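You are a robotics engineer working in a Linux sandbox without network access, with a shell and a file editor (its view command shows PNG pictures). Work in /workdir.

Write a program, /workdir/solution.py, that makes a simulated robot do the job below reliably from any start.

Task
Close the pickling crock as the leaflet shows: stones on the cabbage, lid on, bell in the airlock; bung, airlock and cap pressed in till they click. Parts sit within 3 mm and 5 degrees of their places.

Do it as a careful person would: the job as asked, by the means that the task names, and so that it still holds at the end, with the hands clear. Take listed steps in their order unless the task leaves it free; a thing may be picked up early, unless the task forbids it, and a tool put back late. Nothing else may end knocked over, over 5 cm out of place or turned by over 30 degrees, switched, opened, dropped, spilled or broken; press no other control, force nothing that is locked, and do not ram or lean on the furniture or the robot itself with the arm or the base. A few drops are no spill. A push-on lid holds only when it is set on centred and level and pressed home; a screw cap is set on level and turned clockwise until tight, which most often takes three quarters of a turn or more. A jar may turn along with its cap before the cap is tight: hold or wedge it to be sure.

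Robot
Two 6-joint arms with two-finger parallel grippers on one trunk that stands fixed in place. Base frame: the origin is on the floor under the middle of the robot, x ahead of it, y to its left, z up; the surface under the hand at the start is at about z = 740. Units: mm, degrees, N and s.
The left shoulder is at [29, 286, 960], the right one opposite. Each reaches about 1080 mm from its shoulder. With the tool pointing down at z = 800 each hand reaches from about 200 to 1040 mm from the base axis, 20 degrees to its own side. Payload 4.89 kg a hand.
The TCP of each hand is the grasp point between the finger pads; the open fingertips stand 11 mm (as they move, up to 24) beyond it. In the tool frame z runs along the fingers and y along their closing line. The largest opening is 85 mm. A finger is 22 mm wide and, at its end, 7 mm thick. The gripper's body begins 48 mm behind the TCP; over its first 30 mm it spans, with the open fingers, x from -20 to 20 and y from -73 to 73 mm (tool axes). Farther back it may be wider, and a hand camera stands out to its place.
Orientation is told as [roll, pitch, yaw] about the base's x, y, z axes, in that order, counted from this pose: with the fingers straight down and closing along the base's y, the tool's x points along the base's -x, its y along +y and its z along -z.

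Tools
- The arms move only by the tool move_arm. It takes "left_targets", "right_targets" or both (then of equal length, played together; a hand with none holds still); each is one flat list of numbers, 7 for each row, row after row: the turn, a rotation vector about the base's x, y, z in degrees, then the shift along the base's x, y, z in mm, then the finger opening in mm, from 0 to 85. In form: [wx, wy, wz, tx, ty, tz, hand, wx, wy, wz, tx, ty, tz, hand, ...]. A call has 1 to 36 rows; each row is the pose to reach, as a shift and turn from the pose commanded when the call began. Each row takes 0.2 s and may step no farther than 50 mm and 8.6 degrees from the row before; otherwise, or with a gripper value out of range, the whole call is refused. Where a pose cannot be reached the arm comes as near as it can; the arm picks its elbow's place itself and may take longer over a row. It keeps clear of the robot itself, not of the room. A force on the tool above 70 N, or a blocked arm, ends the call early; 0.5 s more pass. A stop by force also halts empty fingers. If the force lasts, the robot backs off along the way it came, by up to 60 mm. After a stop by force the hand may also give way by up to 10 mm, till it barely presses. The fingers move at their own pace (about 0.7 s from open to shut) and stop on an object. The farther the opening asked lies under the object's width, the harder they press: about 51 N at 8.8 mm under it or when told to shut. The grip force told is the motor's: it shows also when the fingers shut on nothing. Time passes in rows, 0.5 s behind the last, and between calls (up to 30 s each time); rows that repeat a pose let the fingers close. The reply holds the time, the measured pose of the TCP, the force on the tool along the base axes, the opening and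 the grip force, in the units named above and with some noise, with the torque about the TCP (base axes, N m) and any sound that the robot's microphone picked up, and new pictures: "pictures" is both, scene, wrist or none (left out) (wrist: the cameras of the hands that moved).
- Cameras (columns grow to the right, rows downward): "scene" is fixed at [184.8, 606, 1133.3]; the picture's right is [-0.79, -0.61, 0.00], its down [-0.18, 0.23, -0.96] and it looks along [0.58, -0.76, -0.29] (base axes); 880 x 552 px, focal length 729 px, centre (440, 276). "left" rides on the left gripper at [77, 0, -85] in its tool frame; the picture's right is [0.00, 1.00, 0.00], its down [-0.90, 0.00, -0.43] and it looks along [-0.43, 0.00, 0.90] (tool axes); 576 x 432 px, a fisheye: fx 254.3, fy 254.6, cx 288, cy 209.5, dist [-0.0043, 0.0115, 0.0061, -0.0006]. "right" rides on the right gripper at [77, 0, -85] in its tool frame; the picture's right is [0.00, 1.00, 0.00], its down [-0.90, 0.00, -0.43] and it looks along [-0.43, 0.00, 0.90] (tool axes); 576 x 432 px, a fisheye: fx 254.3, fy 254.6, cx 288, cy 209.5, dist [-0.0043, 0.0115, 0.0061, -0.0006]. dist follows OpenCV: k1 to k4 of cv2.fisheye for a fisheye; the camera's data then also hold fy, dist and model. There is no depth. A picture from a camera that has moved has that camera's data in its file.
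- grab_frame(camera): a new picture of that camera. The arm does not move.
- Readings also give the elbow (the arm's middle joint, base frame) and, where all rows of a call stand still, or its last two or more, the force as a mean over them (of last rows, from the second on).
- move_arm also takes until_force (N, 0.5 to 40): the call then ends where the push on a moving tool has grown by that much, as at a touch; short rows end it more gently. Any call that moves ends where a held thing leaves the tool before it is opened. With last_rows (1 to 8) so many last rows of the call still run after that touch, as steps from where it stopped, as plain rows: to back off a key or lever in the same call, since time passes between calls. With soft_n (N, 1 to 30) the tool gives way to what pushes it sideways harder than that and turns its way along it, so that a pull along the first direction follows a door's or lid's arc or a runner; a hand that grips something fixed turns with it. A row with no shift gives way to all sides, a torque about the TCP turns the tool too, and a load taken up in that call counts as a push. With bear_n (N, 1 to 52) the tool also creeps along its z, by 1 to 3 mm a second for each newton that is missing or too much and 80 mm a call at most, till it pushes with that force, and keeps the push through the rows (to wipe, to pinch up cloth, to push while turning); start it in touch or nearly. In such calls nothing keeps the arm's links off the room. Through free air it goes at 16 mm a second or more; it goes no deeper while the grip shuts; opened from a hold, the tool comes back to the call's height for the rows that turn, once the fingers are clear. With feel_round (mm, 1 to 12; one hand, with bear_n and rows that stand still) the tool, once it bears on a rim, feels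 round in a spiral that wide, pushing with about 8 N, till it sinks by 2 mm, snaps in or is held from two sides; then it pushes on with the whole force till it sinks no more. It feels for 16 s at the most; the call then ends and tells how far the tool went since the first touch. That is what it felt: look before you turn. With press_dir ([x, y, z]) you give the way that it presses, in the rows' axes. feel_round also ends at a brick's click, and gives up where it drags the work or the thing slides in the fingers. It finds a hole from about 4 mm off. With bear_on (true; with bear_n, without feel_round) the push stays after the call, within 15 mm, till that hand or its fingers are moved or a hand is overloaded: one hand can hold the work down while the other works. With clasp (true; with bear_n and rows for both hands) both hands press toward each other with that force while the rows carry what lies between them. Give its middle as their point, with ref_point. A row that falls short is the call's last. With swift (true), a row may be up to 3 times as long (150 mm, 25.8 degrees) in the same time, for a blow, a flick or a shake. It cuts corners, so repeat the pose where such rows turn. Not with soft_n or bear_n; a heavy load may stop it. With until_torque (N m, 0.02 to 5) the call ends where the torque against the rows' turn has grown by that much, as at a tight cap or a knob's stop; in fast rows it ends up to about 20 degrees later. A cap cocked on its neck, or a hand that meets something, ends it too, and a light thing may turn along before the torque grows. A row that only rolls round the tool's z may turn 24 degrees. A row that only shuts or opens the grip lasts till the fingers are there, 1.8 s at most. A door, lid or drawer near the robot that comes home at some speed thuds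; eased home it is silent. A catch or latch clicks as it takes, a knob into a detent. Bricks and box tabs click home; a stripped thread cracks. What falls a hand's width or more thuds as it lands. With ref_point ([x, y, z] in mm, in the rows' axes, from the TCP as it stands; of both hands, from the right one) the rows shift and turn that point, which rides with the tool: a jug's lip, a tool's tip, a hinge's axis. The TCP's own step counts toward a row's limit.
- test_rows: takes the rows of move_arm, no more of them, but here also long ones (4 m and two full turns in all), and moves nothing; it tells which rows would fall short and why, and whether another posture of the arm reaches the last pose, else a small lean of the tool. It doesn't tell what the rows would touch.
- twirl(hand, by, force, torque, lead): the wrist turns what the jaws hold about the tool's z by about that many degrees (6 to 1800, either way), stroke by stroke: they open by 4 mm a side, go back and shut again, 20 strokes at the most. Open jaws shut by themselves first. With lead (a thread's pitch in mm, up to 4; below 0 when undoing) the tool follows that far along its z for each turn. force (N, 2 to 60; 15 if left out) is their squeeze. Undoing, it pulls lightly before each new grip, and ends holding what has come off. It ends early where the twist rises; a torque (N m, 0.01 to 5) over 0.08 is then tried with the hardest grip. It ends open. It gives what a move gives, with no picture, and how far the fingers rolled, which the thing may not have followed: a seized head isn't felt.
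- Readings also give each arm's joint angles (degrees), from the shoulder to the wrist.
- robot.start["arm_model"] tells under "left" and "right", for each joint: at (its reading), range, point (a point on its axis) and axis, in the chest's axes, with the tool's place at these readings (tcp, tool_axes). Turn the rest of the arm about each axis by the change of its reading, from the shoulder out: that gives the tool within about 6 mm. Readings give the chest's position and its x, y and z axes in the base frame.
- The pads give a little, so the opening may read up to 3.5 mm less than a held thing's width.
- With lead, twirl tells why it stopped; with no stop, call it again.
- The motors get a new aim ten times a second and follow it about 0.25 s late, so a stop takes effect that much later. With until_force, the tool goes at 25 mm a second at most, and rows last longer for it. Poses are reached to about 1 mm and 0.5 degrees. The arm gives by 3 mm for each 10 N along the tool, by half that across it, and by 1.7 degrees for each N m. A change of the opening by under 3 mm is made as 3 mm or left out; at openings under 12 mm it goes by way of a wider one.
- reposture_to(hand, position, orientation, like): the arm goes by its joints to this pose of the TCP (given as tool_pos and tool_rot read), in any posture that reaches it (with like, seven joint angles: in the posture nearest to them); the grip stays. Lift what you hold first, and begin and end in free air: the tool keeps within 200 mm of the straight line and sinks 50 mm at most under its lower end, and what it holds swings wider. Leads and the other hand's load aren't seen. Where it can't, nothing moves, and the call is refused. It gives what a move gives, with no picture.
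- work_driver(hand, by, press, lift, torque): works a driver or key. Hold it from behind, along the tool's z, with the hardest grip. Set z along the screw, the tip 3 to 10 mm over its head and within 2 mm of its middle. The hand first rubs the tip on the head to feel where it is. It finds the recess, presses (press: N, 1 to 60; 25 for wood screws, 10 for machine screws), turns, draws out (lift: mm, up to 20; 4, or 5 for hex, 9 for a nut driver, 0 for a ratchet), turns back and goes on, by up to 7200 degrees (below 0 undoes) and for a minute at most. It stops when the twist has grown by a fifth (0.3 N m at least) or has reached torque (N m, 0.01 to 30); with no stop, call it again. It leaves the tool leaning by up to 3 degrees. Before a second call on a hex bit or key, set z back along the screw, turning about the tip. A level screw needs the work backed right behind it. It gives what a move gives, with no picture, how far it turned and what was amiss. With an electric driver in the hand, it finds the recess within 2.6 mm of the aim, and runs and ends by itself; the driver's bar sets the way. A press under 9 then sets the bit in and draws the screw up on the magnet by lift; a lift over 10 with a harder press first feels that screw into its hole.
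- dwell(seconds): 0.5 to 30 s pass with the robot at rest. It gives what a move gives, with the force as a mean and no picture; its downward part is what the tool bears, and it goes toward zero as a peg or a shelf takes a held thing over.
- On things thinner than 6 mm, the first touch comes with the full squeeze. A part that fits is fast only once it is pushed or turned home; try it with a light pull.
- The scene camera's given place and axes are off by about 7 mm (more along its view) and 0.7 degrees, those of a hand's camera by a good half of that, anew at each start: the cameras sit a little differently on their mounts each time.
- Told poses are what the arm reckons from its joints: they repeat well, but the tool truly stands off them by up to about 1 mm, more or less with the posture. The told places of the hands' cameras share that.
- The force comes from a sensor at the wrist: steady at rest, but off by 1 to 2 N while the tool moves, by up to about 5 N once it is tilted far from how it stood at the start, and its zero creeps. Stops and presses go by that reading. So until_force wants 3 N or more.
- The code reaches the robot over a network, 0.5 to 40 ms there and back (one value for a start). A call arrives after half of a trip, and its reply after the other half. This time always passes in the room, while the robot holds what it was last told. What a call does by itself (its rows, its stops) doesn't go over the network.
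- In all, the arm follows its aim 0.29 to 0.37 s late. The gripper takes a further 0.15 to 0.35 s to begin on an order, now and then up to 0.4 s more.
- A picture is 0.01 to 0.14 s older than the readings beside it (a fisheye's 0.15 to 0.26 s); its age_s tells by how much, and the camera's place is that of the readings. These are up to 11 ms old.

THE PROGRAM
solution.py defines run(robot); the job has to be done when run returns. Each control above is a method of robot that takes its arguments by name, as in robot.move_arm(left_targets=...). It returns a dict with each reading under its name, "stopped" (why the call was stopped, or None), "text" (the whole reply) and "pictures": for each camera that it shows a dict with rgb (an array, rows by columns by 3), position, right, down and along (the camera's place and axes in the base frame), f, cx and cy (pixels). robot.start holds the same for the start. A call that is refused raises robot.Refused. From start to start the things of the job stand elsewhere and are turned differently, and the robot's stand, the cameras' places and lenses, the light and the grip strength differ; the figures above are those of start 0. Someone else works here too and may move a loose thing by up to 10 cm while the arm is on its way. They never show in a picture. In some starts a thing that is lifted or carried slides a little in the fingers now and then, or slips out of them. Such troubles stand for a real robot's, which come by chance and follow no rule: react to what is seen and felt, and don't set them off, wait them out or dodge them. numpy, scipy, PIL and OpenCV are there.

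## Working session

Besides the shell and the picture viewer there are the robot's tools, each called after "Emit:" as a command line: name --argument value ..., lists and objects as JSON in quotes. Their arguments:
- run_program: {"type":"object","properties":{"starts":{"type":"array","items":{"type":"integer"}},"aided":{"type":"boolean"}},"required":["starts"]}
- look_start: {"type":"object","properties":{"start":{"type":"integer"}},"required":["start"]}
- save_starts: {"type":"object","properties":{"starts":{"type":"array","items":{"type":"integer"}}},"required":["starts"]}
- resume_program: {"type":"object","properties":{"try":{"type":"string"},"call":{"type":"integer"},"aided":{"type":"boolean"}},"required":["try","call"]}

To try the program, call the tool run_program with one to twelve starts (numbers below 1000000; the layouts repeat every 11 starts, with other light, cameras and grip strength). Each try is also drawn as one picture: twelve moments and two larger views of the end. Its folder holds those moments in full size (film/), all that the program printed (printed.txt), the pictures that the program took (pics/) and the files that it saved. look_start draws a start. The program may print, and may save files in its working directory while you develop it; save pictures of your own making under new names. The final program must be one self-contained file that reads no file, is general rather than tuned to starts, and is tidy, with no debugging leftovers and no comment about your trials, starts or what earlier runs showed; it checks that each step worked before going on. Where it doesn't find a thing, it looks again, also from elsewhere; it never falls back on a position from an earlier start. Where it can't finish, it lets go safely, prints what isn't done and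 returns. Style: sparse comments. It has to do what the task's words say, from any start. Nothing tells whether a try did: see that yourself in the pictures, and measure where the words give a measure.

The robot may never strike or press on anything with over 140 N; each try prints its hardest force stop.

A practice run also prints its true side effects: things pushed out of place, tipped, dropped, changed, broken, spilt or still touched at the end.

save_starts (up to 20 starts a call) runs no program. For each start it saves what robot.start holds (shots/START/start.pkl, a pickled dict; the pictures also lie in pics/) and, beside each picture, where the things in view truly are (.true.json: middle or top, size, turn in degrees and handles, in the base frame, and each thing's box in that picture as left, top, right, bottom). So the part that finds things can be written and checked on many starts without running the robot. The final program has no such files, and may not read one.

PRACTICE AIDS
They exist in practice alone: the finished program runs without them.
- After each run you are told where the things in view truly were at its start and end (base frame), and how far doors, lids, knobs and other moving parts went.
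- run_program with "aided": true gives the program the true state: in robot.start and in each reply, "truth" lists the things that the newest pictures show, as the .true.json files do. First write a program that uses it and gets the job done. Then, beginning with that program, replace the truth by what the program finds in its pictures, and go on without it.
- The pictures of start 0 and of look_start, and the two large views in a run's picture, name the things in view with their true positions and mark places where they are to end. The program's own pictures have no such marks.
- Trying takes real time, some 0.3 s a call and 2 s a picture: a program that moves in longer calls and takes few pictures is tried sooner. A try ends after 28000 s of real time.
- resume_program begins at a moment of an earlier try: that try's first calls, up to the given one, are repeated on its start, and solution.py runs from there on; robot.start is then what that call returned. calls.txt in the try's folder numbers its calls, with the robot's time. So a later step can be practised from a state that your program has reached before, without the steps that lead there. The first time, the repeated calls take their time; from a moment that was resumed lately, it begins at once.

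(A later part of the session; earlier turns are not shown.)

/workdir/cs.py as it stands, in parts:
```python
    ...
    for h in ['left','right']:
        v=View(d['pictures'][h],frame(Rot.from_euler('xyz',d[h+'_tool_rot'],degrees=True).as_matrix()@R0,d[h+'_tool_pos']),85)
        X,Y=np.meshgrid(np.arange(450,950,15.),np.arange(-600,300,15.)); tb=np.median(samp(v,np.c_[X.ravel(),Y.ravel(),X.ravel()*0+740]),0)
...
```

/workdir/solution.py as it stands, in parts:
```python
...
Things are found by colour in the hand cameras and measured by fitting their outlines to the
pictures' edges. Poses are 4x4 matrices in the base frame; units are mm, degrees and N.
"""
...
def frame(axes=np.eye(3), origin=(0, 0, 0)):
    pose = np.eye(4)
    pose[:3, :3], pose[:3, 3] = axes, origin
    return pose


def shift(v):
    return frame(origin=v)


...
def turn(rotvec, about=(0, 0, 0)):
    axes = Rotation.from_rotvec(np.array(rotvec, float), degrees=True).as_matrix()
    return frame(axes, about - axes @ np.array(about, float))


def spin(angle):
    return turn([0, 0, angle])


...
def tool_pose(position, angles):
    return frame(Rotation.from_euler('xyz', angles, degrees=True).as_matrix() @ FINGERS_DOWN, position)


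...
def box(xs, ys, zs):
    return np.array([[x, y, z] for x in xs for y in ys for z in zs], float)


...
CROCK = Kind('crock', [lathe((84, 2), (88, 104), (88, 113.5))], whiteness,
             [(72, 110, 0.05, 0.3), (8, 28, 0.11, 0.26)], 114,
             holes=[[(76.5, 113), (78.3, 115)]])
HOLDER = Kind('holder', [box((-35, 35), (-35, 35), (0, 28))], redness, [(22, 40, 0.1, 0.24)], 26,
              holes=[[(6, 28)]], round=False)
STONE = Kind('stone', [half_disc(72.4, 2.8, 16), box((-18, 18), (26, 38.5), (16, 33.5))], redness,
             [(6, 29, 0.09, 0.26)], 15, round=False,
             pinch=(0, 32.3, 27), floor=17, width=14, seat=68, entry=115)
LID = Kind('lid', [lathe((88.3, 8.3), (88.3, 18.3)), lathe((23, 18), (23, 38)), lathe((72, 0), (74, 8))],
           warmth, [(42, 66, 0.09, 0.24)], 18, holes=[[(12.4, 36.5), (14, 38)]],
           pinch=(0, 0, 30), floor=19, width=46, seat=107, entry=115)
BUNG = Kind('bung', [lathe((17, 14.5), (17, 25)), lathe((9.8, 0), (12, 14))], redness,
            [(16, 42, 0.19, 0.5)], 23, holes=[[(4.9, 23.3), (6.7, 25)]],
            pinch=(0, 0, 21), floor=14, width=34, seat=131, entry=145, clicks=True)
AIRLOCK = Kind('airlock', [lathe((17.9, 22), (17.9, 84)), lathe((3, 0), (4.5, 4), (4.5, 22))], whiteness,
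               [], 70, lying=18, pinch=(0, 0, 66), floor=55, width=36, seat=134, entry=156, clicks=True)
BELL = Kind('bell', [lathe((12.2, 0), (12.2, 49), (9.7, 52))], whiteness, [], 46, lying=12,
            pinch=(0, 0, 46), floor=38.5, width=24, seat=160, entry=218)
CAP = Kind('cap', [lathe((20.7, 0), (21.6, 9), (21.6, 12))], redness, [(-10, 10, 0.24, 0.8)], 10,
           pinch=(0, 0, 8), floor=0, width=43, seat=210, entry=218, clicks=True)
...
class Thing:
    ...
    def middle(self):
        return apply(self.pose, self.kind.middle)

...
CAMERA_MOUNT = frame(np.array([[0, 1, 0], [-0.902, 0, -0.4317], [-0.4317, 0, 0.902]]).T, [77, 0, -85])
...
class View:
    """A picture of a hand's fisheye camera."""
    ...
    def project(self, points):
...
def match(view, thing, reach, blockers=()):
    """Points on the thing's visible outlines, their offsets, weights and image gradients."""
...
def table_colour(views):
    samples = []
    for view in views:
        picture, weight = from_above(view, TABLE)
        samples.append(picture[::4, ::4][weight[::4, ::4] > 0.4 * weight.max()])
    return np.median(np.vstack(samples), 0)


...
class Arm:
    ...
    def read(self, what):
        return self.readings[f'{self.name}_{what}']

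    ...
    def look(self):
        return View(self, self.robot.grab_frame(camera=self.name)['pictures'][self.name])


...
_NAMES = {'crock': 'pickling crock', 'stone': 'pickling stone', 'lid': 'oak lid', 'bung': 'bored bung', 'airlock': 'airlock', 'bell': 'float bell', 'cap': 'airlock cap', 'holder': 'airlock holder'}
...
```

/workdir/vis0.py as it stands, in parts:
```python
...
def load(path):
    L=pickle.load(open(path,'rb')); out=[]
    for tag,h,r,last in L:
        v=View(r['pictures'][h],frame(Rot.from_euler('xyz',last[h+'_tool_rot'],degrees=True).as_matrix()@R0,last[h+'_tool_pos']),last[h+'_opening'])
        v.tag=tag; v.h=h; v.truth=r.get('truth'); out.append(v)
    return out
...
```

```bash
cd /workdir && cat runs/010_start0/printed.txt | cut -c1-170
```

```text
 14  19.3 identify True crock [822.5, -171.8, 795.8] t0.0 err [-0.5, 0.2, -1.2] T0 
 14  19.3 identify True lid [797.7, -407.3, 759.0] t0.0 err [-1.3, -2.3, 0.0] T0 
 14  19.3 identify True stone [810.5, 60.9, 756.7] t0.0 err [-0.5, -4.1, -0.3] T0 dyaw 0.5 
 14  19.3 identify True stone [583.3, -152.6, 756.8] t0.0 err [-1.7, -2.6, -0.2] T0 dyaw -0.4 
 14  19.3 identify True holder [788.8, 197.9, 754.0] t0.0 
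 22  34.9 calibrate right [-3.9  3.7 -0.4] [ 0.26  0.18 -0.03] 
 31  51.4 calibrate left [-2.9  1.7 -1.2] [-0.18  0.29 -0.16] 
 31  51.4 identify True crock [825.6, -169.2, 795.8] t0.0 err [2.6, 2.8, -1.2] T0 
 31  51.4 identify True lid [800.3, -405.6, 759.0] t0.0 err [1.3, -0.6, 0.0] T0 
 31  51.4 identify True stone [585.6, -150.7, 756.8] t0.0 err [0.6, -0.7, -0.2] T0 dyaw -0.3 
 31  51.4 identify True stone [811.7, 64.0, 756.7] t0.0 err [0.7, -1.0, -0.3] T0 dyaw 0.7 
 31  51.4 identify True holder [789.9, 200.5, 754.0] t0.0 err [-0.1, 0.5, -0.0] T0 
 31  51.4 identify True bung [730.7, -610.5, 752.5] t0.0 err [0.7, -0.5, 0.5] T0 
 31  51.4 identify True airlock [692.1, 271.0, 757.9] t90.0 err [-1.9, -0.0, -0.1] T90 
 31  51.4 identify True bell [834.7, -558.9, 766.0] t0.0 err [1.7, -0.9, 0.0] T0 
 31  51.4 identify True cap [585.5, -425.5, 746.0] t0.0 err [0.5, 0.5, -0.0] T0 
 31  51.4 plan stone pick [0.0, -0.0, 52.0] right final cost 0.2 open 36 place [817.0, -138.0, 851.0] [-0.0, 0.0, 15.0] 
 34  62.5 refresh True stone [587.1, -149.2, 756.7] t0.0 err [2.1, 0.8, -0.3] T0 dyaw -0.8 q[0.83] 
 36  64.8 refresh True stone [586.9, -149.5, 756.7] t0.0 err [1.9, 0.5, -0.3] T0 dyaw -1.0 q[0.7] 
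 37  66.7 pick w14.1 f51 F[-1.1 -0.8  0.1] 
 39  70.0 check_hold stone [816.0, -133.0, 878.4] t0.2 err [1.0, 0.0, 0.4] T0 dyaw -0.4 q[0.94, 0.95] w14.1 
 39  70.0 refresh False crock [825.6, -169.2, 795.8] t0.0 err [2.6, 2.8, -1.2] T0 q[0.43] 
Trying again: the crock is not where it was.
 41  73.6 check_hold stone [573.4, 53.5, 782.1] t0.2 err [1.4, 0.5, 0.1] T0 dyaw 0.1 q[0.89, 0.93] w14.1 
 43  77.3 lower True F[-0.4  0.1 -1.9] foot-seat -67.6 
 46  80.5 refresh True stone [573.8, 53.8, 756.9] t0.3 err [1.8, -0.2, -0.1] T0 dyaw -0.5 q[0.86] 
 50  86.3 identify True stone [573.0, 52.4, 756.7] t0.0 err [1.0, -1.6, -0.3] T0 dyaw 1.5 
 50  86.3 plan stone pick [0.0, 0.0, 32.0] right final cost 0.0 open 36 place [817.0, -138.0, 851.0] [-0.0, -0.0, 15.0] 
 52  91.0 refresh True stone [574.1, 53.9, 756.7] t0.0 err [2.1, -0.1, -0.3] T0 dyaw -0.7 q[0.86] 
 55  94.4 refresh True stone [574.2, 54.2, 756.7] t0.0 err [2.2, 0.2, -0.3] T0 dyaw -0.1 q[0.8] 
 56  96.5 pick w14.1 f51 F[-0.3  0.1  0.5] 
 58 100.2 check_hold stone [815.0, -133.4, 878.4] t0.3 err [1.0, -0.4, -0.6] T0 dyaw 0.1 q[0.92, 0.94] w14.1 
 58 100.2 refresh False crock [825.6, -169.2, 795.8] t0.0 err [2.6, 2.8, -1.2] T0 q[0.5] 
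Trying again: the crock is not where it was.
 60 103.8 check_hold stone [574.6, 53.7, 782.0] t0.0 err [2.6, 0.7, 0.0] T0 dyaw -0.3 q[0.83, 0.85] w14.1 
 62 107.7 lower True F[ 0.   0.  -1.9] foot-seat -68.0 
 65 110.8 refresh True stone [573.7, 53.8, 756.8] t0.0 err [1.7, -0.2, -0.2] T0 dyaw -0.2 q[0.8] 
 69 116.6 identify True stone [572.8, 52.5, 756.7] t0.0 err [0.8, -1.5, -0.3] T0 dyaw 1.1 
 69 116.6 plan stone pick [0.0, 0.0, 31.0] right final cost 0.0 open 36 place [817.0, -138.0, 851.0] [-0.0, -0.0, 15.0] 
 71 121.4 refresh True stone [573.9, 54.0, 756.7] t0.0 err [1.9, -0.0, -0.3] T0 dyaw -0.7 q[0.77] 
 74 124.7 refresh True stone [574.1, 53.5, 756.7] t0.0 err [2.1, -0.5, -0.3] T0 dyaw -0.2 q[0.77] 
 75 126.6 pick w14.1 f51 F[-0.6 -0.3  0. ] 
 77 130.5 check_hold stone [815.0, -132.8, 878.7] t0.1 err [1.0, 0.2, -0.3] T0 dyaw 0.1 q[0.95, 0.98] w14.1 
 77 130.5 refresh False crock [825.6, -169.2, 795.8] t0.0 err [2.6, 2.8, -1.2] T0 q[0.5] 
Trying again: the crock is not where it was.
 79 134.1 check_hold stone [573.9, 54.2, 781.9] t0.2 err [1.9, 0.2, -0.1] T0 dyaw -0.0 q[0.82, 0.81] w14.1 
 81 138.1 lower True F[-0.3  0.6 -2.6] foot-seat -67.9 
 84 141.0 refresh True stone [574.2, 53.6, 756.9] t0.2 err [2.2, 0.6, -0.1] T0 dyaw -0.5 q[0.85] 
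 88 146.8 identify True stone [573.6, 52.0, 756.7] t0.0 err [1.6, -1.0, -0.3] T0 dyaw 0.8 (1.6s)
 88 146.8 plan stone pick [0.0, 0.0, 31.0] right final cost 0.0 open 36 place [817.0, -138.0, 851.0] [-0.0, -0.0, 15.0] 
 90 151.8 refresh True stone [574.5, 53.4, 756.7] t0.0 err [2.5, 0.4, -0.3] T0 dyaw -0.6 q[0.83] 
 92 153.9 refresh True stone [574.2, 53.6, 756.8] t0.0 err [2.2, 0.6, -0.2] T0 dyaw 0.0 q[0.79] 
 93 156.2 pick w14.1 f50 F[-0.8 -0.2  0.1] 
 95 159.9 check_hold stone [815.3, -133.0, 878.2] t0.1 err [1.3, -0.0, -0.8] T0 dyaw -0.7 q[0.98, 0.98] w14.1 
 95 159.9 refresh False crock [825.6, -169.2, 795.8] t0.0 err [2.6, 2.8, -1.2] T0 q[0.49] 
Trying again: the crock is not where it was.
 97 163.5 check_hold stone [573.7, 53.6, 782.3] t0.4 err [1.7, 0.6, -0.7] T0 dyaw -0.2 q[0.83, 0.81] w14.1 
 99 167.5 lower True F[-0.4  0.  -2.2] foot-seat -68.1 
102 170.8 refresh True stone [574.3, 54.5, 757.0] t0.5 err [2.3, 0.5, 0.0] T0 dyaw -0.7 q[0.85] 
106 176.7 identify True stone [573.4, 53.5, 756.7] t0.0 err [1.4, -0.5, -0.3] T0 dyaw 0.4 (1.6s)
106 176.7 plan stone pick [0.0, 0.0, 30.0] right final cost 0.0 open 36 place [817.0, -138.0, 851.0] [-0.0, -0.0, 15.0] 
108 181.6 refresh True stone [574.4, 54.3, 756.7] t0.0 err [2.4, 0.3, -0.3] T0 dyaw -0.9 q[0.78] 
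110 183.9 refresh True stone [574.1, 54.6, 756.7] t0.0 err [2.1, 0.6, -0.3] T0 dyaw -0.5 q[0.84] 
111 185.8 pick w14.1 f51 F[-0.2  0.3  0.4] 
113 189.5 check_hold stone [815.8, -132.4, 878.9] t0.5 err [1.8, -0.4, -0.1] T1 dyaw -0.0 q[0.93, 0.94] w14.1 
113 189.5 refresh False crock [825.6, -169.2, 795.8] t0.0 err [2.6, 2.8, -1.2] T0 q[0.46] 
Trying again: the crock is not where it was.
115 193.1 check_hold stone [574.2, 53.4, 781.5] t0.2 err [2.2, 0.4, -0.5] T0 dyaw -0.0 q[0.85, 0.86] w14.1 
117 196.8 lower True F[-0.9  0.3 -2.2] foot-seat -67.7 
120 199.7 refresh True stone [574.0, 53.8, 756.9] t0.2 err [2.0, -0.2, -0.1] T0 dyaw -0.6 q[0.86] 
124 205.5 identify True stone [572.7, 52.5, 756.7] t0.0 err [0.7, -1.5, -0.3] T0 dyaw 1.4 
124 205.5 plan stone pick [0.0, 0.0, 31.0] right final cost 0.0 open 36 place [817.0, -138.0, 851.0] [-0.0, -0.0, 15.0] 
126 210.3 refresh True stone [573.9, 53.8, 756.7] t0.0 err [1.9, -0.2, -0.3] T0 dyaw -0.5 q[0.83] 
129 213.7 refresh True stone [573.9, 54.1, 756.7] t0.0 err [1.9, 0.1, -0.3] T0 dyaw -0.3 q[0.76] 
130 215.6 pick w14.1 f51 F[-0.2  0.3  0.2] 
132 219.3 check_hold stone [815.2, -132.1, 878.8] t0.3 err [1.2, -0.1, -0.2] T0 dyaw -0.7 q[0.96, 0.94] w14.1 
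132 219.3 refresh False crock [825.6, -169.2, 795.8] t0.0 err [2.6, 2.8, -1.2] T0 q[0.46] 
Trying again: the crock is not where it was.
134 222.9 check_hold stone [573.9, 54.0, 781.5] t0.3 err [1.9, 1.0, -0.5] T0 dyaw -0.0 q[0.85, 0.89] w14.1 
136 226.7 lower True F[ 0.   0.2 -2.7] foot-seat -68.0 
139 229.6 refresh True stone [574.7, 53.3, 756.9] t0.3 err [1.7, 0.3, -0.1] T0 dyaw -0.5 q[0.85] 
143 235.4 identify True stone [574.0, 53.4, 756.7] t0.0 err [1.0, 0.4, -0.3] T0 dyaw -0.2 
143 235.4 plan stone pick [0.0, 0.0, 30.0] right final cost 0.0 open 36 place [817.0, -138.0, 851.0] [-0.0, -0.0, 15.0] 
145 240.2 refresh True stone [574.7, 53.2, 756.7] t0.0 err [1.7, 0.2, -0.3] T0 dyaw -0.3 q[0.9] 
147 242.5 refresh True stone [574.8, 53.2, 756.7] t0.0 err [1.8, 0.2, -0.3] T0 dyaw -0.4 q[0.8] 
148 244.4 pick w14.1 f51 F[-1.3 -1.2  1.2] 
150 248.1 check_hold stone [815.5, -133.3, 877.8] t0.2 err [1.5, -0.3, -0.2] T0 dyaw -0.7 q[0.92, 0.9] w14.1 
150 248.1 refresh True crock [824.6, -172.2, 795.8] t0.0 err [1.6, -0.2, -1.2] T0 q[0.76] 
152 249.2 check_hold stone [815.0, -136.3, 879.1] t0.2 err [1.0, -0.3, 0.1] T0 dyaw 0.3 q[0.88, 0.9] w14.1 
152 249.2 refresh True crock [824.7, -173.5, 795.8] t0.0 err [1.7, -1.5, -1.2] T0 q[0.72] 
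153 254.5 lower True F[-0.2  0.  -2.4] foot-seat 0.1 
157 259.6 refresh True crock [824.9, -172.5, 795.8] t0.0 err [1.9, -0.5, -1.2] T0 q[0.53] 
157 259.6 inspect True stone [814.0, -136.7, 824.5] t0.2 err [1.0, -0.7, -0.5] T0 dyaw 0.4 q[0.96] 
157 259.6 plan stone pick [-0.0, 0.0, -63.0] right final cost 2.7 open 36 place [834.0, -204.0, 851.0] [0.0, -0.0, 15.0] 
159 263.4 refresh True stone [813.7, 63.4, 756.7] t0.0 err [2.7, -1.6, -0.3] T0 dyaw 0.8 q[0.85] 
161 265.7 refresh True stone [813.4, 63.3, 756.7] t0.0 err [2.4, -1.7, -0.3] T0 dyaw 0.4 q[0.74] 
162 267.8 pick w14.1 f51 F[0.  0.6 0.4] 
164 271.9 check_hold stone [834.5, -209.4, 878.8] t0.3 err [1.5, -0.4, -0.2] T0 dyaw 0.5 q[0.64, 0.64] w14.1 
164 271.9 refresh True crock [823.4, -171.3, 795.8] t0.0 err [0.4, 0.7, -1.2] T0 q[0.5] 
166 273.0 check_hold stone [833.8, -207.5, 878.7] t0.3 err [1.8, -0.5, -0.3] T1 dyaw 0.5 q[0.61, 0.67] w14.1 
166 273.0 refresh True crock [823.9, -170.3, 795.8] t0.0 err [0.9, 1.7, -1.2] T0 q[0.64] 
167 278.2 lower True F[ 0.2  0.  -2.1] foot-seat 0.3 
171 283.3 refresh False crock [823.9, -170.3, 795.8] t0.0 err [0.9, 1.7, -1.2] T0 q[0.5] 
171 283.3 inspect True stone [833.1, -206.4, 824.7] t0.2 err [1.1, -0.4, -0.3] T0 dyaw 0.9 q[0.56] 
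171 283.3 plan lid pick [0.0, -0.0, -14.0] right final cost 0.0 open 68 place [824.0, -170.0, 890.0] [-0.0, 0.0, 1.0] 
173 286.0 refresh True lid [800.2, -405.5, 759.0] t0.0 err [1.2, -0.5, 0.0] T0 q[1.0] 
175 288.1 refresh True lid [800.3, -405.7, 759.0] t0.0 err [1.3, -0.7, 0.0] T0 q[0.71] 
176 290.0 pick w43.5 f50 F[-0.2  0.   0.2] 
178 292.1 check_hold lid [827.0, -360.0, 896.2] t0.2 err [2.0, -1.0, 0.2] T0 q[0.91, 0.91] w43.5 
178 292.1 refresh True crock [824.7, -167.4, 795.8] t0.0 err [1.7, 4.6, -1.2] T0 q[0.61] 
180 294.7 check_hold lid [825.2, -167.4, 881.2] t0.4 err [2.2, -0.4, 1.2] T0 q[0.98, 0.98] w43.5 
181 296.9 lower True F[-0.1 -1.3 -1.7] foot-seat 4.7 
183 298.2 check_hold lid [824.5, -166.8, 880.8] t0.3 err [1.5, 0.2, 0.8] T0 q[0.98, 0.98] w43.5 
185 299.3 check_hold lid [826.2, -167.4, 881.3] t0.4 err [2.2, -0.4, 1.3] T1 q[0.98, 0.98] w43.5 
186 301.1 lower True F[-0.4 -0.4 -1.9] foot-seat 6.4 
188 302.3 check_hold lid [824.3, -167.1, 880.9] t0.1 err [1.3, -0.1, 0.9] T0 q[0.98, 0.98] w43.5 
189 304.2 lower True F[-0.1 -1.  -2.2] foot-seat 5.6 
191 305.5 check_hold lid [824.6, -166.9, 881.3] t0.1 err [1.6, 0.1, 0.3] T0 q[0.98, 0.98] w43.5 
192 307.2 lower True F[-0.1 -0.5 -1.9] foot-seat 6.8 
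194 308.4 check_hold lid [824.4, -166.5, 880.8] t0.2 err [1.4, -0.5, 0.8] T0 q[0.98, 0.97] w43.5 
196 309.6 check_hold lid [825.1, -168.9, 880.8] t0.2 err [2.1, -0.9, 0.8] T0 q[0.98, 0.98] w43.5 
197 311.9 lower True F[-0.8 -1.9 -2.4] foot-seat 4.0 
201 316.2 inspect False lid [824.0, -170.5, 866.3] t0.1 err [1.0, -0.5, 0.3] T0 q[0.99] 
Trying again: the lid is not in its place.
205 321.2 identify True lid [823.7, -170.0, 866.0] t0.0 err [0.7, 0.0, 0.0] T0 
205 321.2 plan lid pick [0.0, -0.0, 3.0] right final cost 0.0 open 68 place [825.0, -167.0, 890.0] [-0.0, 0.0, 3.0] 
207 324.8 refresh True lid [824.2, -170.3, 866.0] t0.0 err [1.2, -0.3, 0.0] T0 q[0.94] 
209 326.9 refresh True lid [824.1, -170.3, 866.0] t0.0 err [1.1, -0.3, 0.0] T0 q[0.88] 
210 328.8 pick w43.5 f49 F[ 0.  -0.5  1. ] 
212 331.3 check_hold lid [835.4, -356.7, 896.4] t0.3 err [1.4, -0.7, 0.4] T0 q[0.88, 0.89] w43.5 
212 331.3 refresh True crock [824.7, -167.7, 795.8] t0.0 err [1.7, 4.3, -1.2] T0 q[0.69] 
214 333.8 check_hold lid [824.5, -167.3, 881.1] t0.4 err [1.5, -0.3, 1.1] T0 q[0.99, 0.99] w43.5 
215 335.8 lower True F[-0.7 -0.6 -2.3] foot-seat 4.5 
217 337.1 check_hold lid [824.8, -168.2, 880.9] t0.3 err [1.8, -0.2, 0.9] T0 q[0.99, 0.99] w43.5 
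218 339.1 lower True F[-1.  -0.7 -2.2] foot-seat 6.0 
220 340.3 check_hold lid [824.5, -167.1, 881.4] t0.4 err [1.5, -0.1, 0.4] T0 q[0.97, 0.97] w43.5 
221 342.4 lower True F[-0.2 -1.1 -1.4] foot-seat 5.2 
223 343.7 check_hold lid [824.5, -168.0, 881.0] t0.4 err [1.5, -0.0, 1.0] T0 q[0.97, 0.97] w43.5 
225 344.8 check_hold lid [824.3, -166.3, 881.1] t0.3 err [1.3, -0.3, 1.1] T0 q[0.99, 0.99] w43.5 
226 346.6 lower True F[-0.8 -1.2 -2. ] foot-seat 6.6 
228 347.8 check_hold lid [824.1, -167.3, 881.5] t0.2 err [2.1, -0.3, 0.5] T0 q[0.97, 0.97] w43.5 
230 348.9 check_hold lid [825.5, -168.8, 880.6] t0.2 err [1.5, -0.8, 0.6] T0 q[0.98, 0.98] w43.5 
231 351.3 lower True F[-0.2 -0.4 -2.5] foot-seat 3.0 
235 356.0 inspect False lid [824.4, -170.4, 866.6] t0.0 err [1.4, -0.4, 0.6] T0 q[0.99] 
Trying again: the lid is not in its place.
239 361.0 identify True lid [824.2, -170.2, 866.0] t0.0 err [1.2, -0.2, 0.0] T0 
239 361.0 plan lid pick [0.0, -0.0, 3.0] right final cost 0.0 open 68 place [825.0, -168.0, 890.0] [-0.0, 0.0, 3.0] 
241 364.6 refresh True lid [824.4, -170.2, 866.0] t0.0 err [1.4, -0.2, 0.0] T0 q[0.94] 
243 366.7 refresh True lid [824.8, -170.5, 866.0] t0.0 err [1.8, -0.5, 0.0] T0 q[0.96] 
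244 368.6 pick w44.1 f50 F[-1.3 -0.4  0.2] 
246 371.1 check_hold lid [834.7, -357.0, 896.1] t0.0 err [1.7, -1.0, 0.1] T0 q[0.9, 0.91] w44.1 
246 371.1 refresh True crock [824.6, -167.6, 795.8] t0.0 err [1.6, 4.4, -1.2] T0 q[0.69] 
248 373.7 check_hold lid [824.3, -166.9, 881.7] t0.0 err [1.3, 0.1, 0.7] T0 q[0.98, 0.98] w44.1 
249 375.8 lower True F[-0.8 -1.1 -2.2] foot-seat 4.4 
253 380.3 inspect False lid [824.2, -170.1, 866.6] t0.1 err [1.2, -0.1, 0.6] T0 q[1.0] 
Trying again: the lid is not in its place.
257 385.3 identify True lid [823.9, -170.3, 866.0] t0.0 err [0.9, -0.3, 0.0] T0 
257 385.3 plan lid pick [0.0, -0.0, 3.0] right final cost 0.0 open 68 place [825.0, -168.0, 890.0] [-0.0, 0.0, 3.0] 
259 388.8 refresh True lid [824.1, -170.3, 866.0] t0.0 err [1.1, -0.3, 0.0] T0 q[0.93] 
261 390.9 refresh True lid [824.2, -170.5, 866.0] t0.0 err [1.2, -0.5, 0.0] T0 q[0.74] 
262 393.5 pick w43.5 f50 F[0.4 0.3 0.4] 
264 396.0 check_hold lid [834.4, -356.6, 896.2] t0.4 err [1.4, -0.6, 0.2] T0 q[0.89, 0.91] w43.5 
264 396.0 refresh True crock [824.5, -167.4, 795.8] t0.0 err [1.5, 4.6, -1.2] T0 q[0.65] 
266 398.5 check_hold lid [824.8, -167.5, 881.6] t0.6 err [1.8, -0.5, 0.6] T1 q[0.97, 0.98] w43.5 
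267 400.7 lower True F[-1.3 -1.  -1.3] foot-seat 4.2 
271 405.1 inspect False lid [824.1, -170.1, 866.3] t0.1 err [1.1, -0.1, 0.3] T0 q[0.99] 
Trying again: the lid is not in its place.
275 410.1 identify True lid [823.7, -170.0, 866.0] t0.0 err [0.7, 0.0, 0.0] T0 
275 410.1 plan lid pick [0.0, -0.0, 3.0] right final cost 0.0 open 68 place [824.0, -167.0, 890.0] [-0.0, 0.0, 3.0] 
277 413.7 refresh True lid [824.1, -170.0, 866.0] t0.0 err [1.1, -0.0, 0.0] T0 q[0.93] 
279 415.8 refresh True lid [824.3, -170.4, 866.0] t0.0 err [1.3, -0.4, 0.0] T0 q[0.9] 
280 418.4 pick w43.5 f51 F[-0.7  0.6  0.4] 
282 420.9 check_hold lid [834.9, -356.4, 896.4] t0.5 err [1.9, -0.4, 0.4] T1 q[0.91, 0.89] w43.5 
282 420.9 refresh True crock [824.6, -167.0, 795.8] t0.0 err [1.6, 5.0, -1.2] T0 q[0.66] 
284 423.4 check_hold lid [824.6, -166.7, 881.7] t0.6 err [1.6, -0.7, 0.7] T0 q[0.99, 0.99] w43.5 
285 425.5 lower True F[ 0.  -1.3 -1.9] foot-seat 4.9 
287 426.8 check_hold lid [824.3, -166.8, 880.7] t0.5 err [2.3, 0.2, 0.7] T1 q[0.98, 0.98] w43.5 
289 427.9 check_hold lid [825.7, -166.7, 881.0] t0.3 err [1.7, -0.7, 1.0] T0 q[0.97, 0.97] w43.5 
290 429.9 lower True F[-1.3 -0.9 -2.3] foot-seat 5.9 
292 431.1 check_hold lid [824.4, -166.5, 881.1] t0.3 err [1.4, -0.5, 1.1] T0 q[0.99, 0.99] w43.5 
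293 433.1 lower True F[ 0.  -0.2 -1.4] foot-seat 5.5 
295 434.4 check_hold lid [824.2, -166.2, 881.0] t0.3 err [1.2, -0.2, 1.0] T0 q[0.97, 0.97] w43.5 
296 436.2 lower True F[-0.3 -0.9 -2.1] foot-seat 6.4 
298 437.5 check_hold lid [824.7, -166.3, 881.0] t0.4 err [1.7, -0.3, 1.0] T0 q[0.98, 0.98] w43.5 
300 438.6 check_hold lid [824.5, -168.0, 881.0] t0.4 err [1.5, 0.0, 1.0] T1 q[0.97, 0.97] w43.5 
301 440.8 lower True F[-0.5 -0.2 -2.7] foot-seat 4.9 
303 442.0 check_hold lid [824.2, -167.2, 881.2] t0.1 err [1.2, -0.2, 1.2] T0 q[0.98, 0.98] w43.5 
305 443.1 check_hold lid [827.5, -166.3, 881.1] t0.1 err [1.5, -0.3, 1.1] T0 q[0.97, 0.97] w43.5 
306 444.7 lower True F[-0.7 -0.4 -2.6] foot-seat 6.8 
308 445.9 check_hold lid [824.9, -166.7, 881.5] t0.4 err [1.9, -0.7, 0.5] T0 q[0.97, 0.97] w43.5 
310 447.1 check_hold lid [821.8, -167.2, 880.7] t0.4 err [1.8, -0.2, 0.7] T0 q[1.0, 1.0] w43.5 
311 449.1 lower True F[ 0.8 -0.8 -2.1] foot-seat 5.2 
Trying again: the lid does not go in.
314 454.1 check_hold lid [573.6, 54.4, 784.1] t0.1 err [1.6, 0.4, 1.1] T0 q[1.0, 1.0] w43.5 
316 457.9 lower True F[-0.6  0.1 -1.6] foot-seat -106.1 
319 460.9 refresh True lid [573.5, 52.9, 759.1] t0.1 err [1.5, 0.9, 0.1] T0 q[0.99] 
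323 466.7 identify True lid [573.3, 52.3, 759.0] t0.0 err [1.3, 0.3, -0.0] T0 
323 466.7 plan lid pick [-0.0, 0.0, 28.0] right final cost 0.0 open 68 place [825.0, -167.0, 890.0] [0.0, -0.0, 13.0] 
325 470.9 refresh True lid [573.9, 52.9, 759.0] t0.0 err [1.9, 0.9, 0.0] T0 q[1.0] 
327 473.0 refresh True lid [573.9, 53.1, 759.0] t0.0 err [1.9, 1.1, 0.0] T0 q[0.99] 
328 475.1 pick w44.7 f50 F[ 0.  -0.7  0.1] 
330 478.2 check_hold lid [784.2, 19.1, 896.6] t0.2 err [1.2, 0.1, 0.6] T0 q[0.88, 0.88] w44.1 
330 478.2 refresh True crock [825.4, -174.5, 795.8] t0.0 err [2.4, -3.5, -1.2] T0 q[0.83] 
332 480.7 check_hold lid [825.6, -174.4, 881.2] t0.1 err [1.6, -0.4, 1.2] T0 q[0.99, 0.99] w44.1 
333 483.2 lower True F[-0.6  0.9 -1.5] foot-seat 3.5 
337 487.4 inspect True lid [824.6, -172.7, 866.6] t0.1 err [1.6, -0.7, 0.6] T0 q[0.99] 
337 487.4 plan bung pick [0.0, -0.0, -31.0] right final cost 0.0 open 56 place [825.0, -173.0, 910.0] [-0.0, 0.0, 14.0] 
339 491.1 refresh True bung [730.8, -611.0, 752.5] t0.0 err [0.8, -1.0, 0.5] T0 q[1.0] 
341 493.0 refresh True bung [731.3, -611.0, 752.5] t0.0 err [1.3, -1.0, 0.5] T0 q[0.98] 
342 494.9 pick w23.1 f51 F[0.3 0.2 1.8] 
344 499.6 check_hold bung [825.6, -172.1, 902.1] t1.2 err [3.6, -0.1, -2.9] T0 q[0.82, 0.86] w32.4 
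344 499.6 refresh True lid [824.2, -172.3, 866.6] t0.1 err [1.2, -0.3, 0.6] T0 q[0.96] 
346 500.8 check_hold bung [823.3, -173.4, 906.1] t0.9 err [2.3, -0.4, 0.1] T1 q[0.8, 0.87] w33.9 
346 500.8 refresh True lid [824.7, -172.6, 866.6] t0.1 err [1.7, -0.6, 0.6] T0 q[0.97] 
348 501.9 check_hold bung [825.1, -172.0, 905.2] t0.1 err [2.1, -0.0, 0.2] T0 q[0.87, 0.87] w33.9 
348 501.9 refresh True lid [824.6, -172.8, 866.6] t0.1 err [1.6, -0.8, 0.6] T0 q[0.97] 
349 505.4 lower True F[-0.4  0.1  0.8] foot-seat 1.1 
355 513.0    !!  ['heard: snap']
356 514.3 press True F[0.9 1.4 2.6] z910.4 
360 518.5 refresh True lid [823.6, -173.5, 866.6] t0.1 err [1.6, -0.5, 0.6] T0 q[0.77] 
360 518.5 inspect True bung [823.9, -173.3, 883.5] t0.0 err [1.9, -0.3, -0.5] T0 q[0.94] 
360 518.5 plan airlock pick [0.0, 55.0, 86.0] left final cost 1.9 open 58 place [816.0, -169.0, 931.0] [-0.0, -35.0, -30.0] 
363 526.4 refresh True airlock [694.0, 272.6, 757.9] t90.0 err [0.0, 1.6, -0.1] T90 q[0.79] 
366 530.4 refresh True airlock [694.5, 272.3, 757.9] t90.0 err [0.5, 1.3, -0.1] T90 q[0.7] 
367 532.3 pick w36.0 f51 F[ 1.8 -1.8  1.3] 
369 538.4 check_hold airlock [823.7, -172.7, 944.7] t3.7 err [-0.3, 0.3, 0.7] T0 q[0.42, 0.59] w36.0 
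369 538.4 refresh True lid [821.4, -172.4, 866.6] t0.1 err [-0.6, 0.6, 0.6] T0 q[0.69] 
371 539.5 check_hold airlock [821.8, -172.6, 945.0] t0.3 err [-0.2, 0.4, 1.0] T4 q[0.62, 0.62] w36.0 
371 539.5 refresh True lid [821.1, -172.8, 866.6] t0.1 err [-0.9, 0.2, 0.6] T0 q[0.7] 
372 542.6 lower True F[2.  0.5 1.4] foot-seat 3.5 
381 554.0    !!  ['heard: snap']
383 556.6 press True F[ 4.4 -0.3  3.1] z932.4 
387 561.2 refresh True lid [820.3, -172.5, 866.6] t0.1 err [-1.7, 0.5, 0.6] T0 q[0.64] 
387 561.2 inspect True airlock [821.1, -172.6, 916.2] t0.1 err [-0.9, 0.4, 0.2] T0 q[0.49] 
387 561.2 plan bell pick [-0.0, -0.0, -25.0] right final cost 0.0 open 46 place [820.0, -172.0, 982.0] [0.0, 0.0, 5.0] 
390 568.8 refresh True bell [835.3, -558.9, 766.0] t0.0 err [2.3, -0.9, 0.0] T0 q[1.0] 
392 570.9 refresh True bell [834.9, -559.1, 766.0] t0.0 err [1.9, -1.1, -0.0] T0 q[0.99] 
393 572.8 pick w24.0 f50 F[-0.2  0.3  0.8] 
395 577.3 check_hold bell [820.9, -171.6, 991.1] t0.3 err [1.9, -0.6, 0.1] T0 q[0.7, 0.79] w24.0 
395 577.3 refresh True lid [823.2, -173.4, 866.6] t0.1 err [1.2, -0.4, 0.6] T0 q[0.77] 
397 578.4 check_hold bell [823.2, -173.6, 991.4] t0.3 err [2.2, -0.6, 0.4] T0 q[0.82, 0.82] w24.0 
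397 578.4 refresh True lid [823.1, -173.4, 866.6] t0.1 err [1.1, -0.4, 0.6] T0 q[0.75] 
398 582.5 lower False F[-0.7  0.3  0.5] foot-seat 19.1 
402 587.2 refresh True lid [823.5, -173.4, 866.6] t0.1 err [1.5, -0.4, 0.6] T0 q[0.75] 
402 587.2 inspect True bell [823.2, -173.9, 925.9] t0.3 err [2.2, -0.9, -0.1] T0 q[0.9] 
402 587.2 plan cap pick [-0.0, 0.0, -16.0] right final cost 0.0 open 65 place [824.0, -173.0, 974.0] [0.0, -0.0, 14.0] 
404 590.9 refresh True cap [585.8, -426.3, 746.0] t0.0 err [0.8, -0.3, -0.0] T0 q[0.96] 
406 592.8 refresh True cap [586.0, -426.2, 746.0] t0.0 err [1.0, -0.2, -0.0] T0 q[0.97] 
407 594.7 pick w42.0 f50 F[0.  0.  0.5] 
409 599.0 check_hold cap [823.2, -172.7, 970.6] t0.1 err [1.2, -0.7, -0.4] T0 q[0.92, 0.96] w42.0 
409 599.0 refresh True lid [823.0, -173.1, 866.6] t0.1 err [1.0, -0.1, 0.6] T0 q[0.73] 
410 601.9 lower True F[-0.7  0.3  1.2] foot-seat 1.5 
415 608.3    !!  ['heard: snap']
416 609.5 press True F[-0.4  0.5  3. ] z974.2 
420 614.0 refresh True lid [823.2, -173.5, 866.6] t0.1 err [1.2, -0.5, 0.6] T0 q[0.79] 
420 614.0 inspect True cap [823.3, -173.4, 956.2] t0.1 err [1.3, -0.4, 0.2] T0 q[1.0] 
The crock is closed.
```

View /workdir/runs/010_start0/film.png

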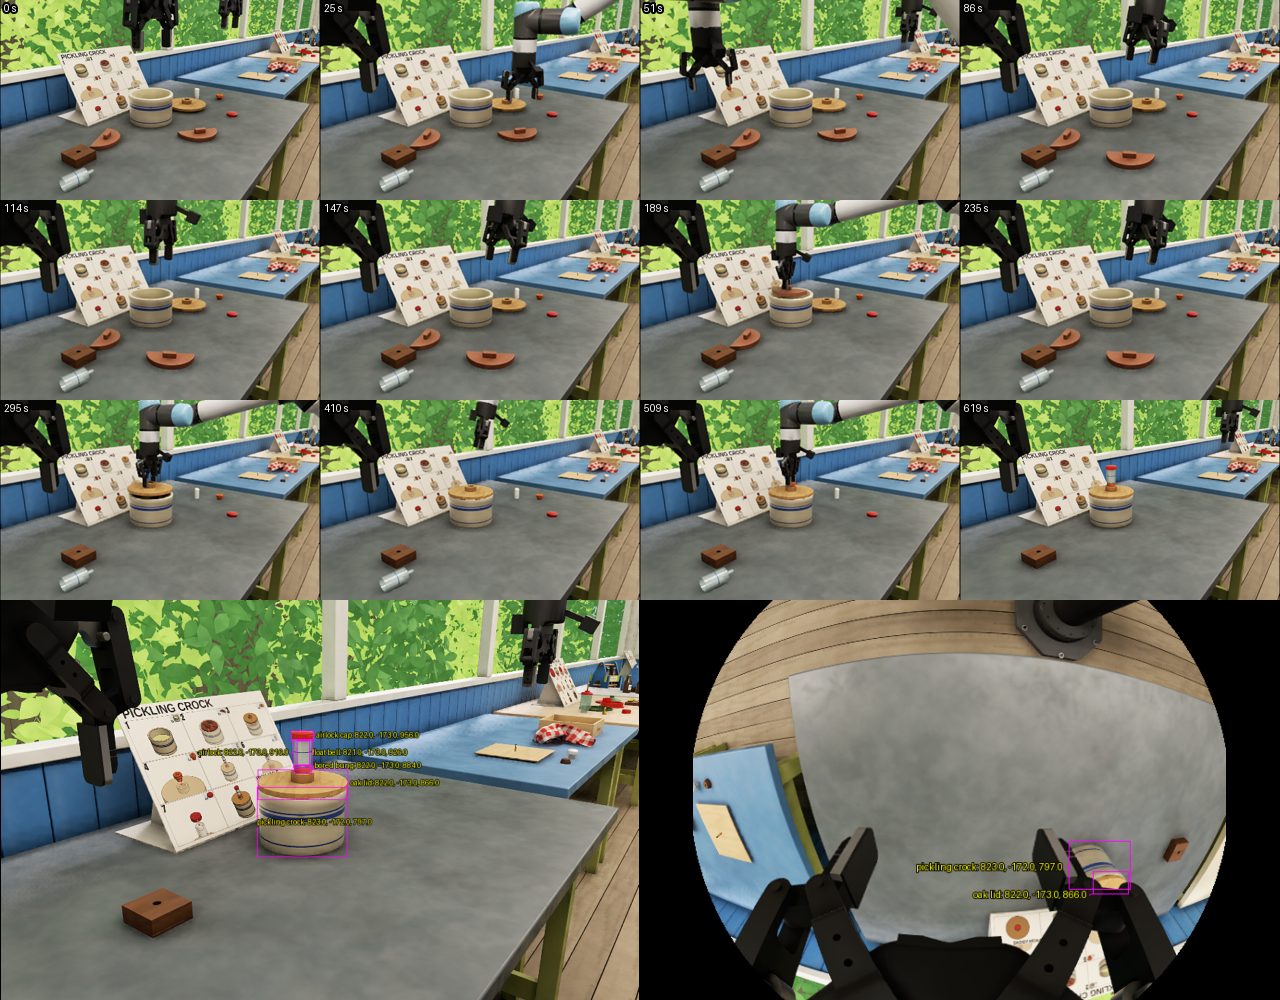

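```bash
cd /workdir && cat > rv.py <<'E'
"""load views from a rec.pkl"""
import pickle, re, sys, glob
import solution as S
from solution import *
N={v:k for k,v in S._NAMES.items()}
KINDS={k.name:k for k in (CROCK,HOLDER,STONE,LID,BUNG,AIRLOCK,BELL,CAP)}
class FA: pass
def folder(r): return glob.glob('runs/%03d_*'%r)[0] if isinstance(r,int) else r
def load(r):
    d=folder(r); start,log=pickle.load(open(d+'/rec.pkl','rb'))
    txt=open(d+'/printed.txt').read()
    arms={}
    for n in ('left','right'):
        a=FA(); a.name=n; a.mount=CAMERA_MOUNT.copy(); a.balance=np.ones(3,np.float32)
        m=re.findall(r'calibrate %s \[(.*?)\] \[(.*?)\]'%n,txt)
        if m:
            t,w=[np.array(x.split(),float) for x in m[-1]]
            a.mount=frame((turn(w)@CAMERA_MOUNT)[:3,:3],CAMERA_MOUNT[:3,3]+t)
        arms[n]=a
    views={}; rd=start
    for i,(name,kw,rep) in enumerate(log,1):
        if 'left_tool_pos' in rep: rd=rep
        if name=='grab_frame' and kw['camera'] in arms:
            a=arms[kw['camera']]; a.tool=tool_pose(rd[a.name+'_tool_pos'],rd[a.name+'_tool_rot']); a.opening=rd[a.name+'_opening']
            p=dict(rep['pictures'][a.name]); p['rgb']=cv2.imdecode(p['rgb'],1)
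            v=View(a,p); v.rgb=p['rgb']; v.truth=rep.get('truth') or []; v.n=i; views[i]=v
    for a in arms.values():
        vs=[v for v in views.values() if v.arm is a][:3]
        if vs: c=table_colour(vs); a.balance=(c.mean()/c).astype(np.float32)
    return views,log,start
def true_things(v,name=None):
    out=[]
    for t in v.truth:
        if t['name'] not in N: continue
        k=KINDS[N[t['name']]]
        if name and k.name!=name: continue
        p=spin(t['yaw'])@turn([0,t['tilt'] if t['tilt']>10 else 0,0])@shift(-k.middle)
        c=np.array(t['centre'],float)
        if k is CROCK: c[2]=740+k.middle[2]-0
        out.append(Thing(k,shift(c)@p))
    return out
def draw(v,things=(),scale=2,box=None,reach=4,blockers=(),gain=1):
    im=cv2.resize(np.clip(v.rgb*float(gain),0,255).astype(np.uint8),None,fx=scale,fy=scale,interpolation=cv2.INTER_CUBIC)
    for th in things:
        pts,off,w,g=match(v,th,reach,blockers)
        for p,o,ww in zip(v.project(pts),off,w):
            col=(0,255,0) if ww>0.5 and abs(o)<1.3 else (255,255,0) if ww>0.5 else (255,0,0)
            cv2.circle(im,tuple(np.rint((p+0.5)*scale-0.5).astype(int).tolist()),1,col,-1)
    if box: im=im[box[1]*scale:box[3]*scale,box[0]*scale:box[2]*scale]
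    im=im.copy(); cv2.putText(im,str(v.n),(5,20),0,0.7,(0,255,255),2)
    return im
def sheet(ims,cols,path):
    h=max(i.shape[0] for i in ims); w=max(i.shape[1] for i in ims)
    rows=(len(ims)+cols-1)//cols; out=np.zeros((rows*h,cols*w,3),np.uint8)
    for k,i in enumerate(ims): out[k//cols*h:k//cols*h+i.shape[0],k%cols*w:k%cols*w+i.shape[1]]=i
    cv2.imwrite(path,out[...,::-1])
E
python3 - <<'E'
from rv import *
V,log,st=load(10)
ims=[draw(V[n],true_things(V[n],'crock'),2,(60,60,520,420),blockers=[t for t in true_things(V[n]) if t.kind in (STONE,LID) and t.foot>830]) for n in (39,157,178,330)]
sheet(ims,2,'v/a.png')
E
```

```text
Traceback (most recent call last):
  File "<stdin>", line 2, in <module>
  File "/workdir/rv.py", line 10, in load
    d=folder(r); start,log=pickle.load(open(d+'/rec.pkl','rb'))
                                       ~~~~^^^^^^^^^^^^^^^^^^^
FileNotFoundError: [Errno 2] No such file or directory: 'runs/010_start0/rec.pkl'
```

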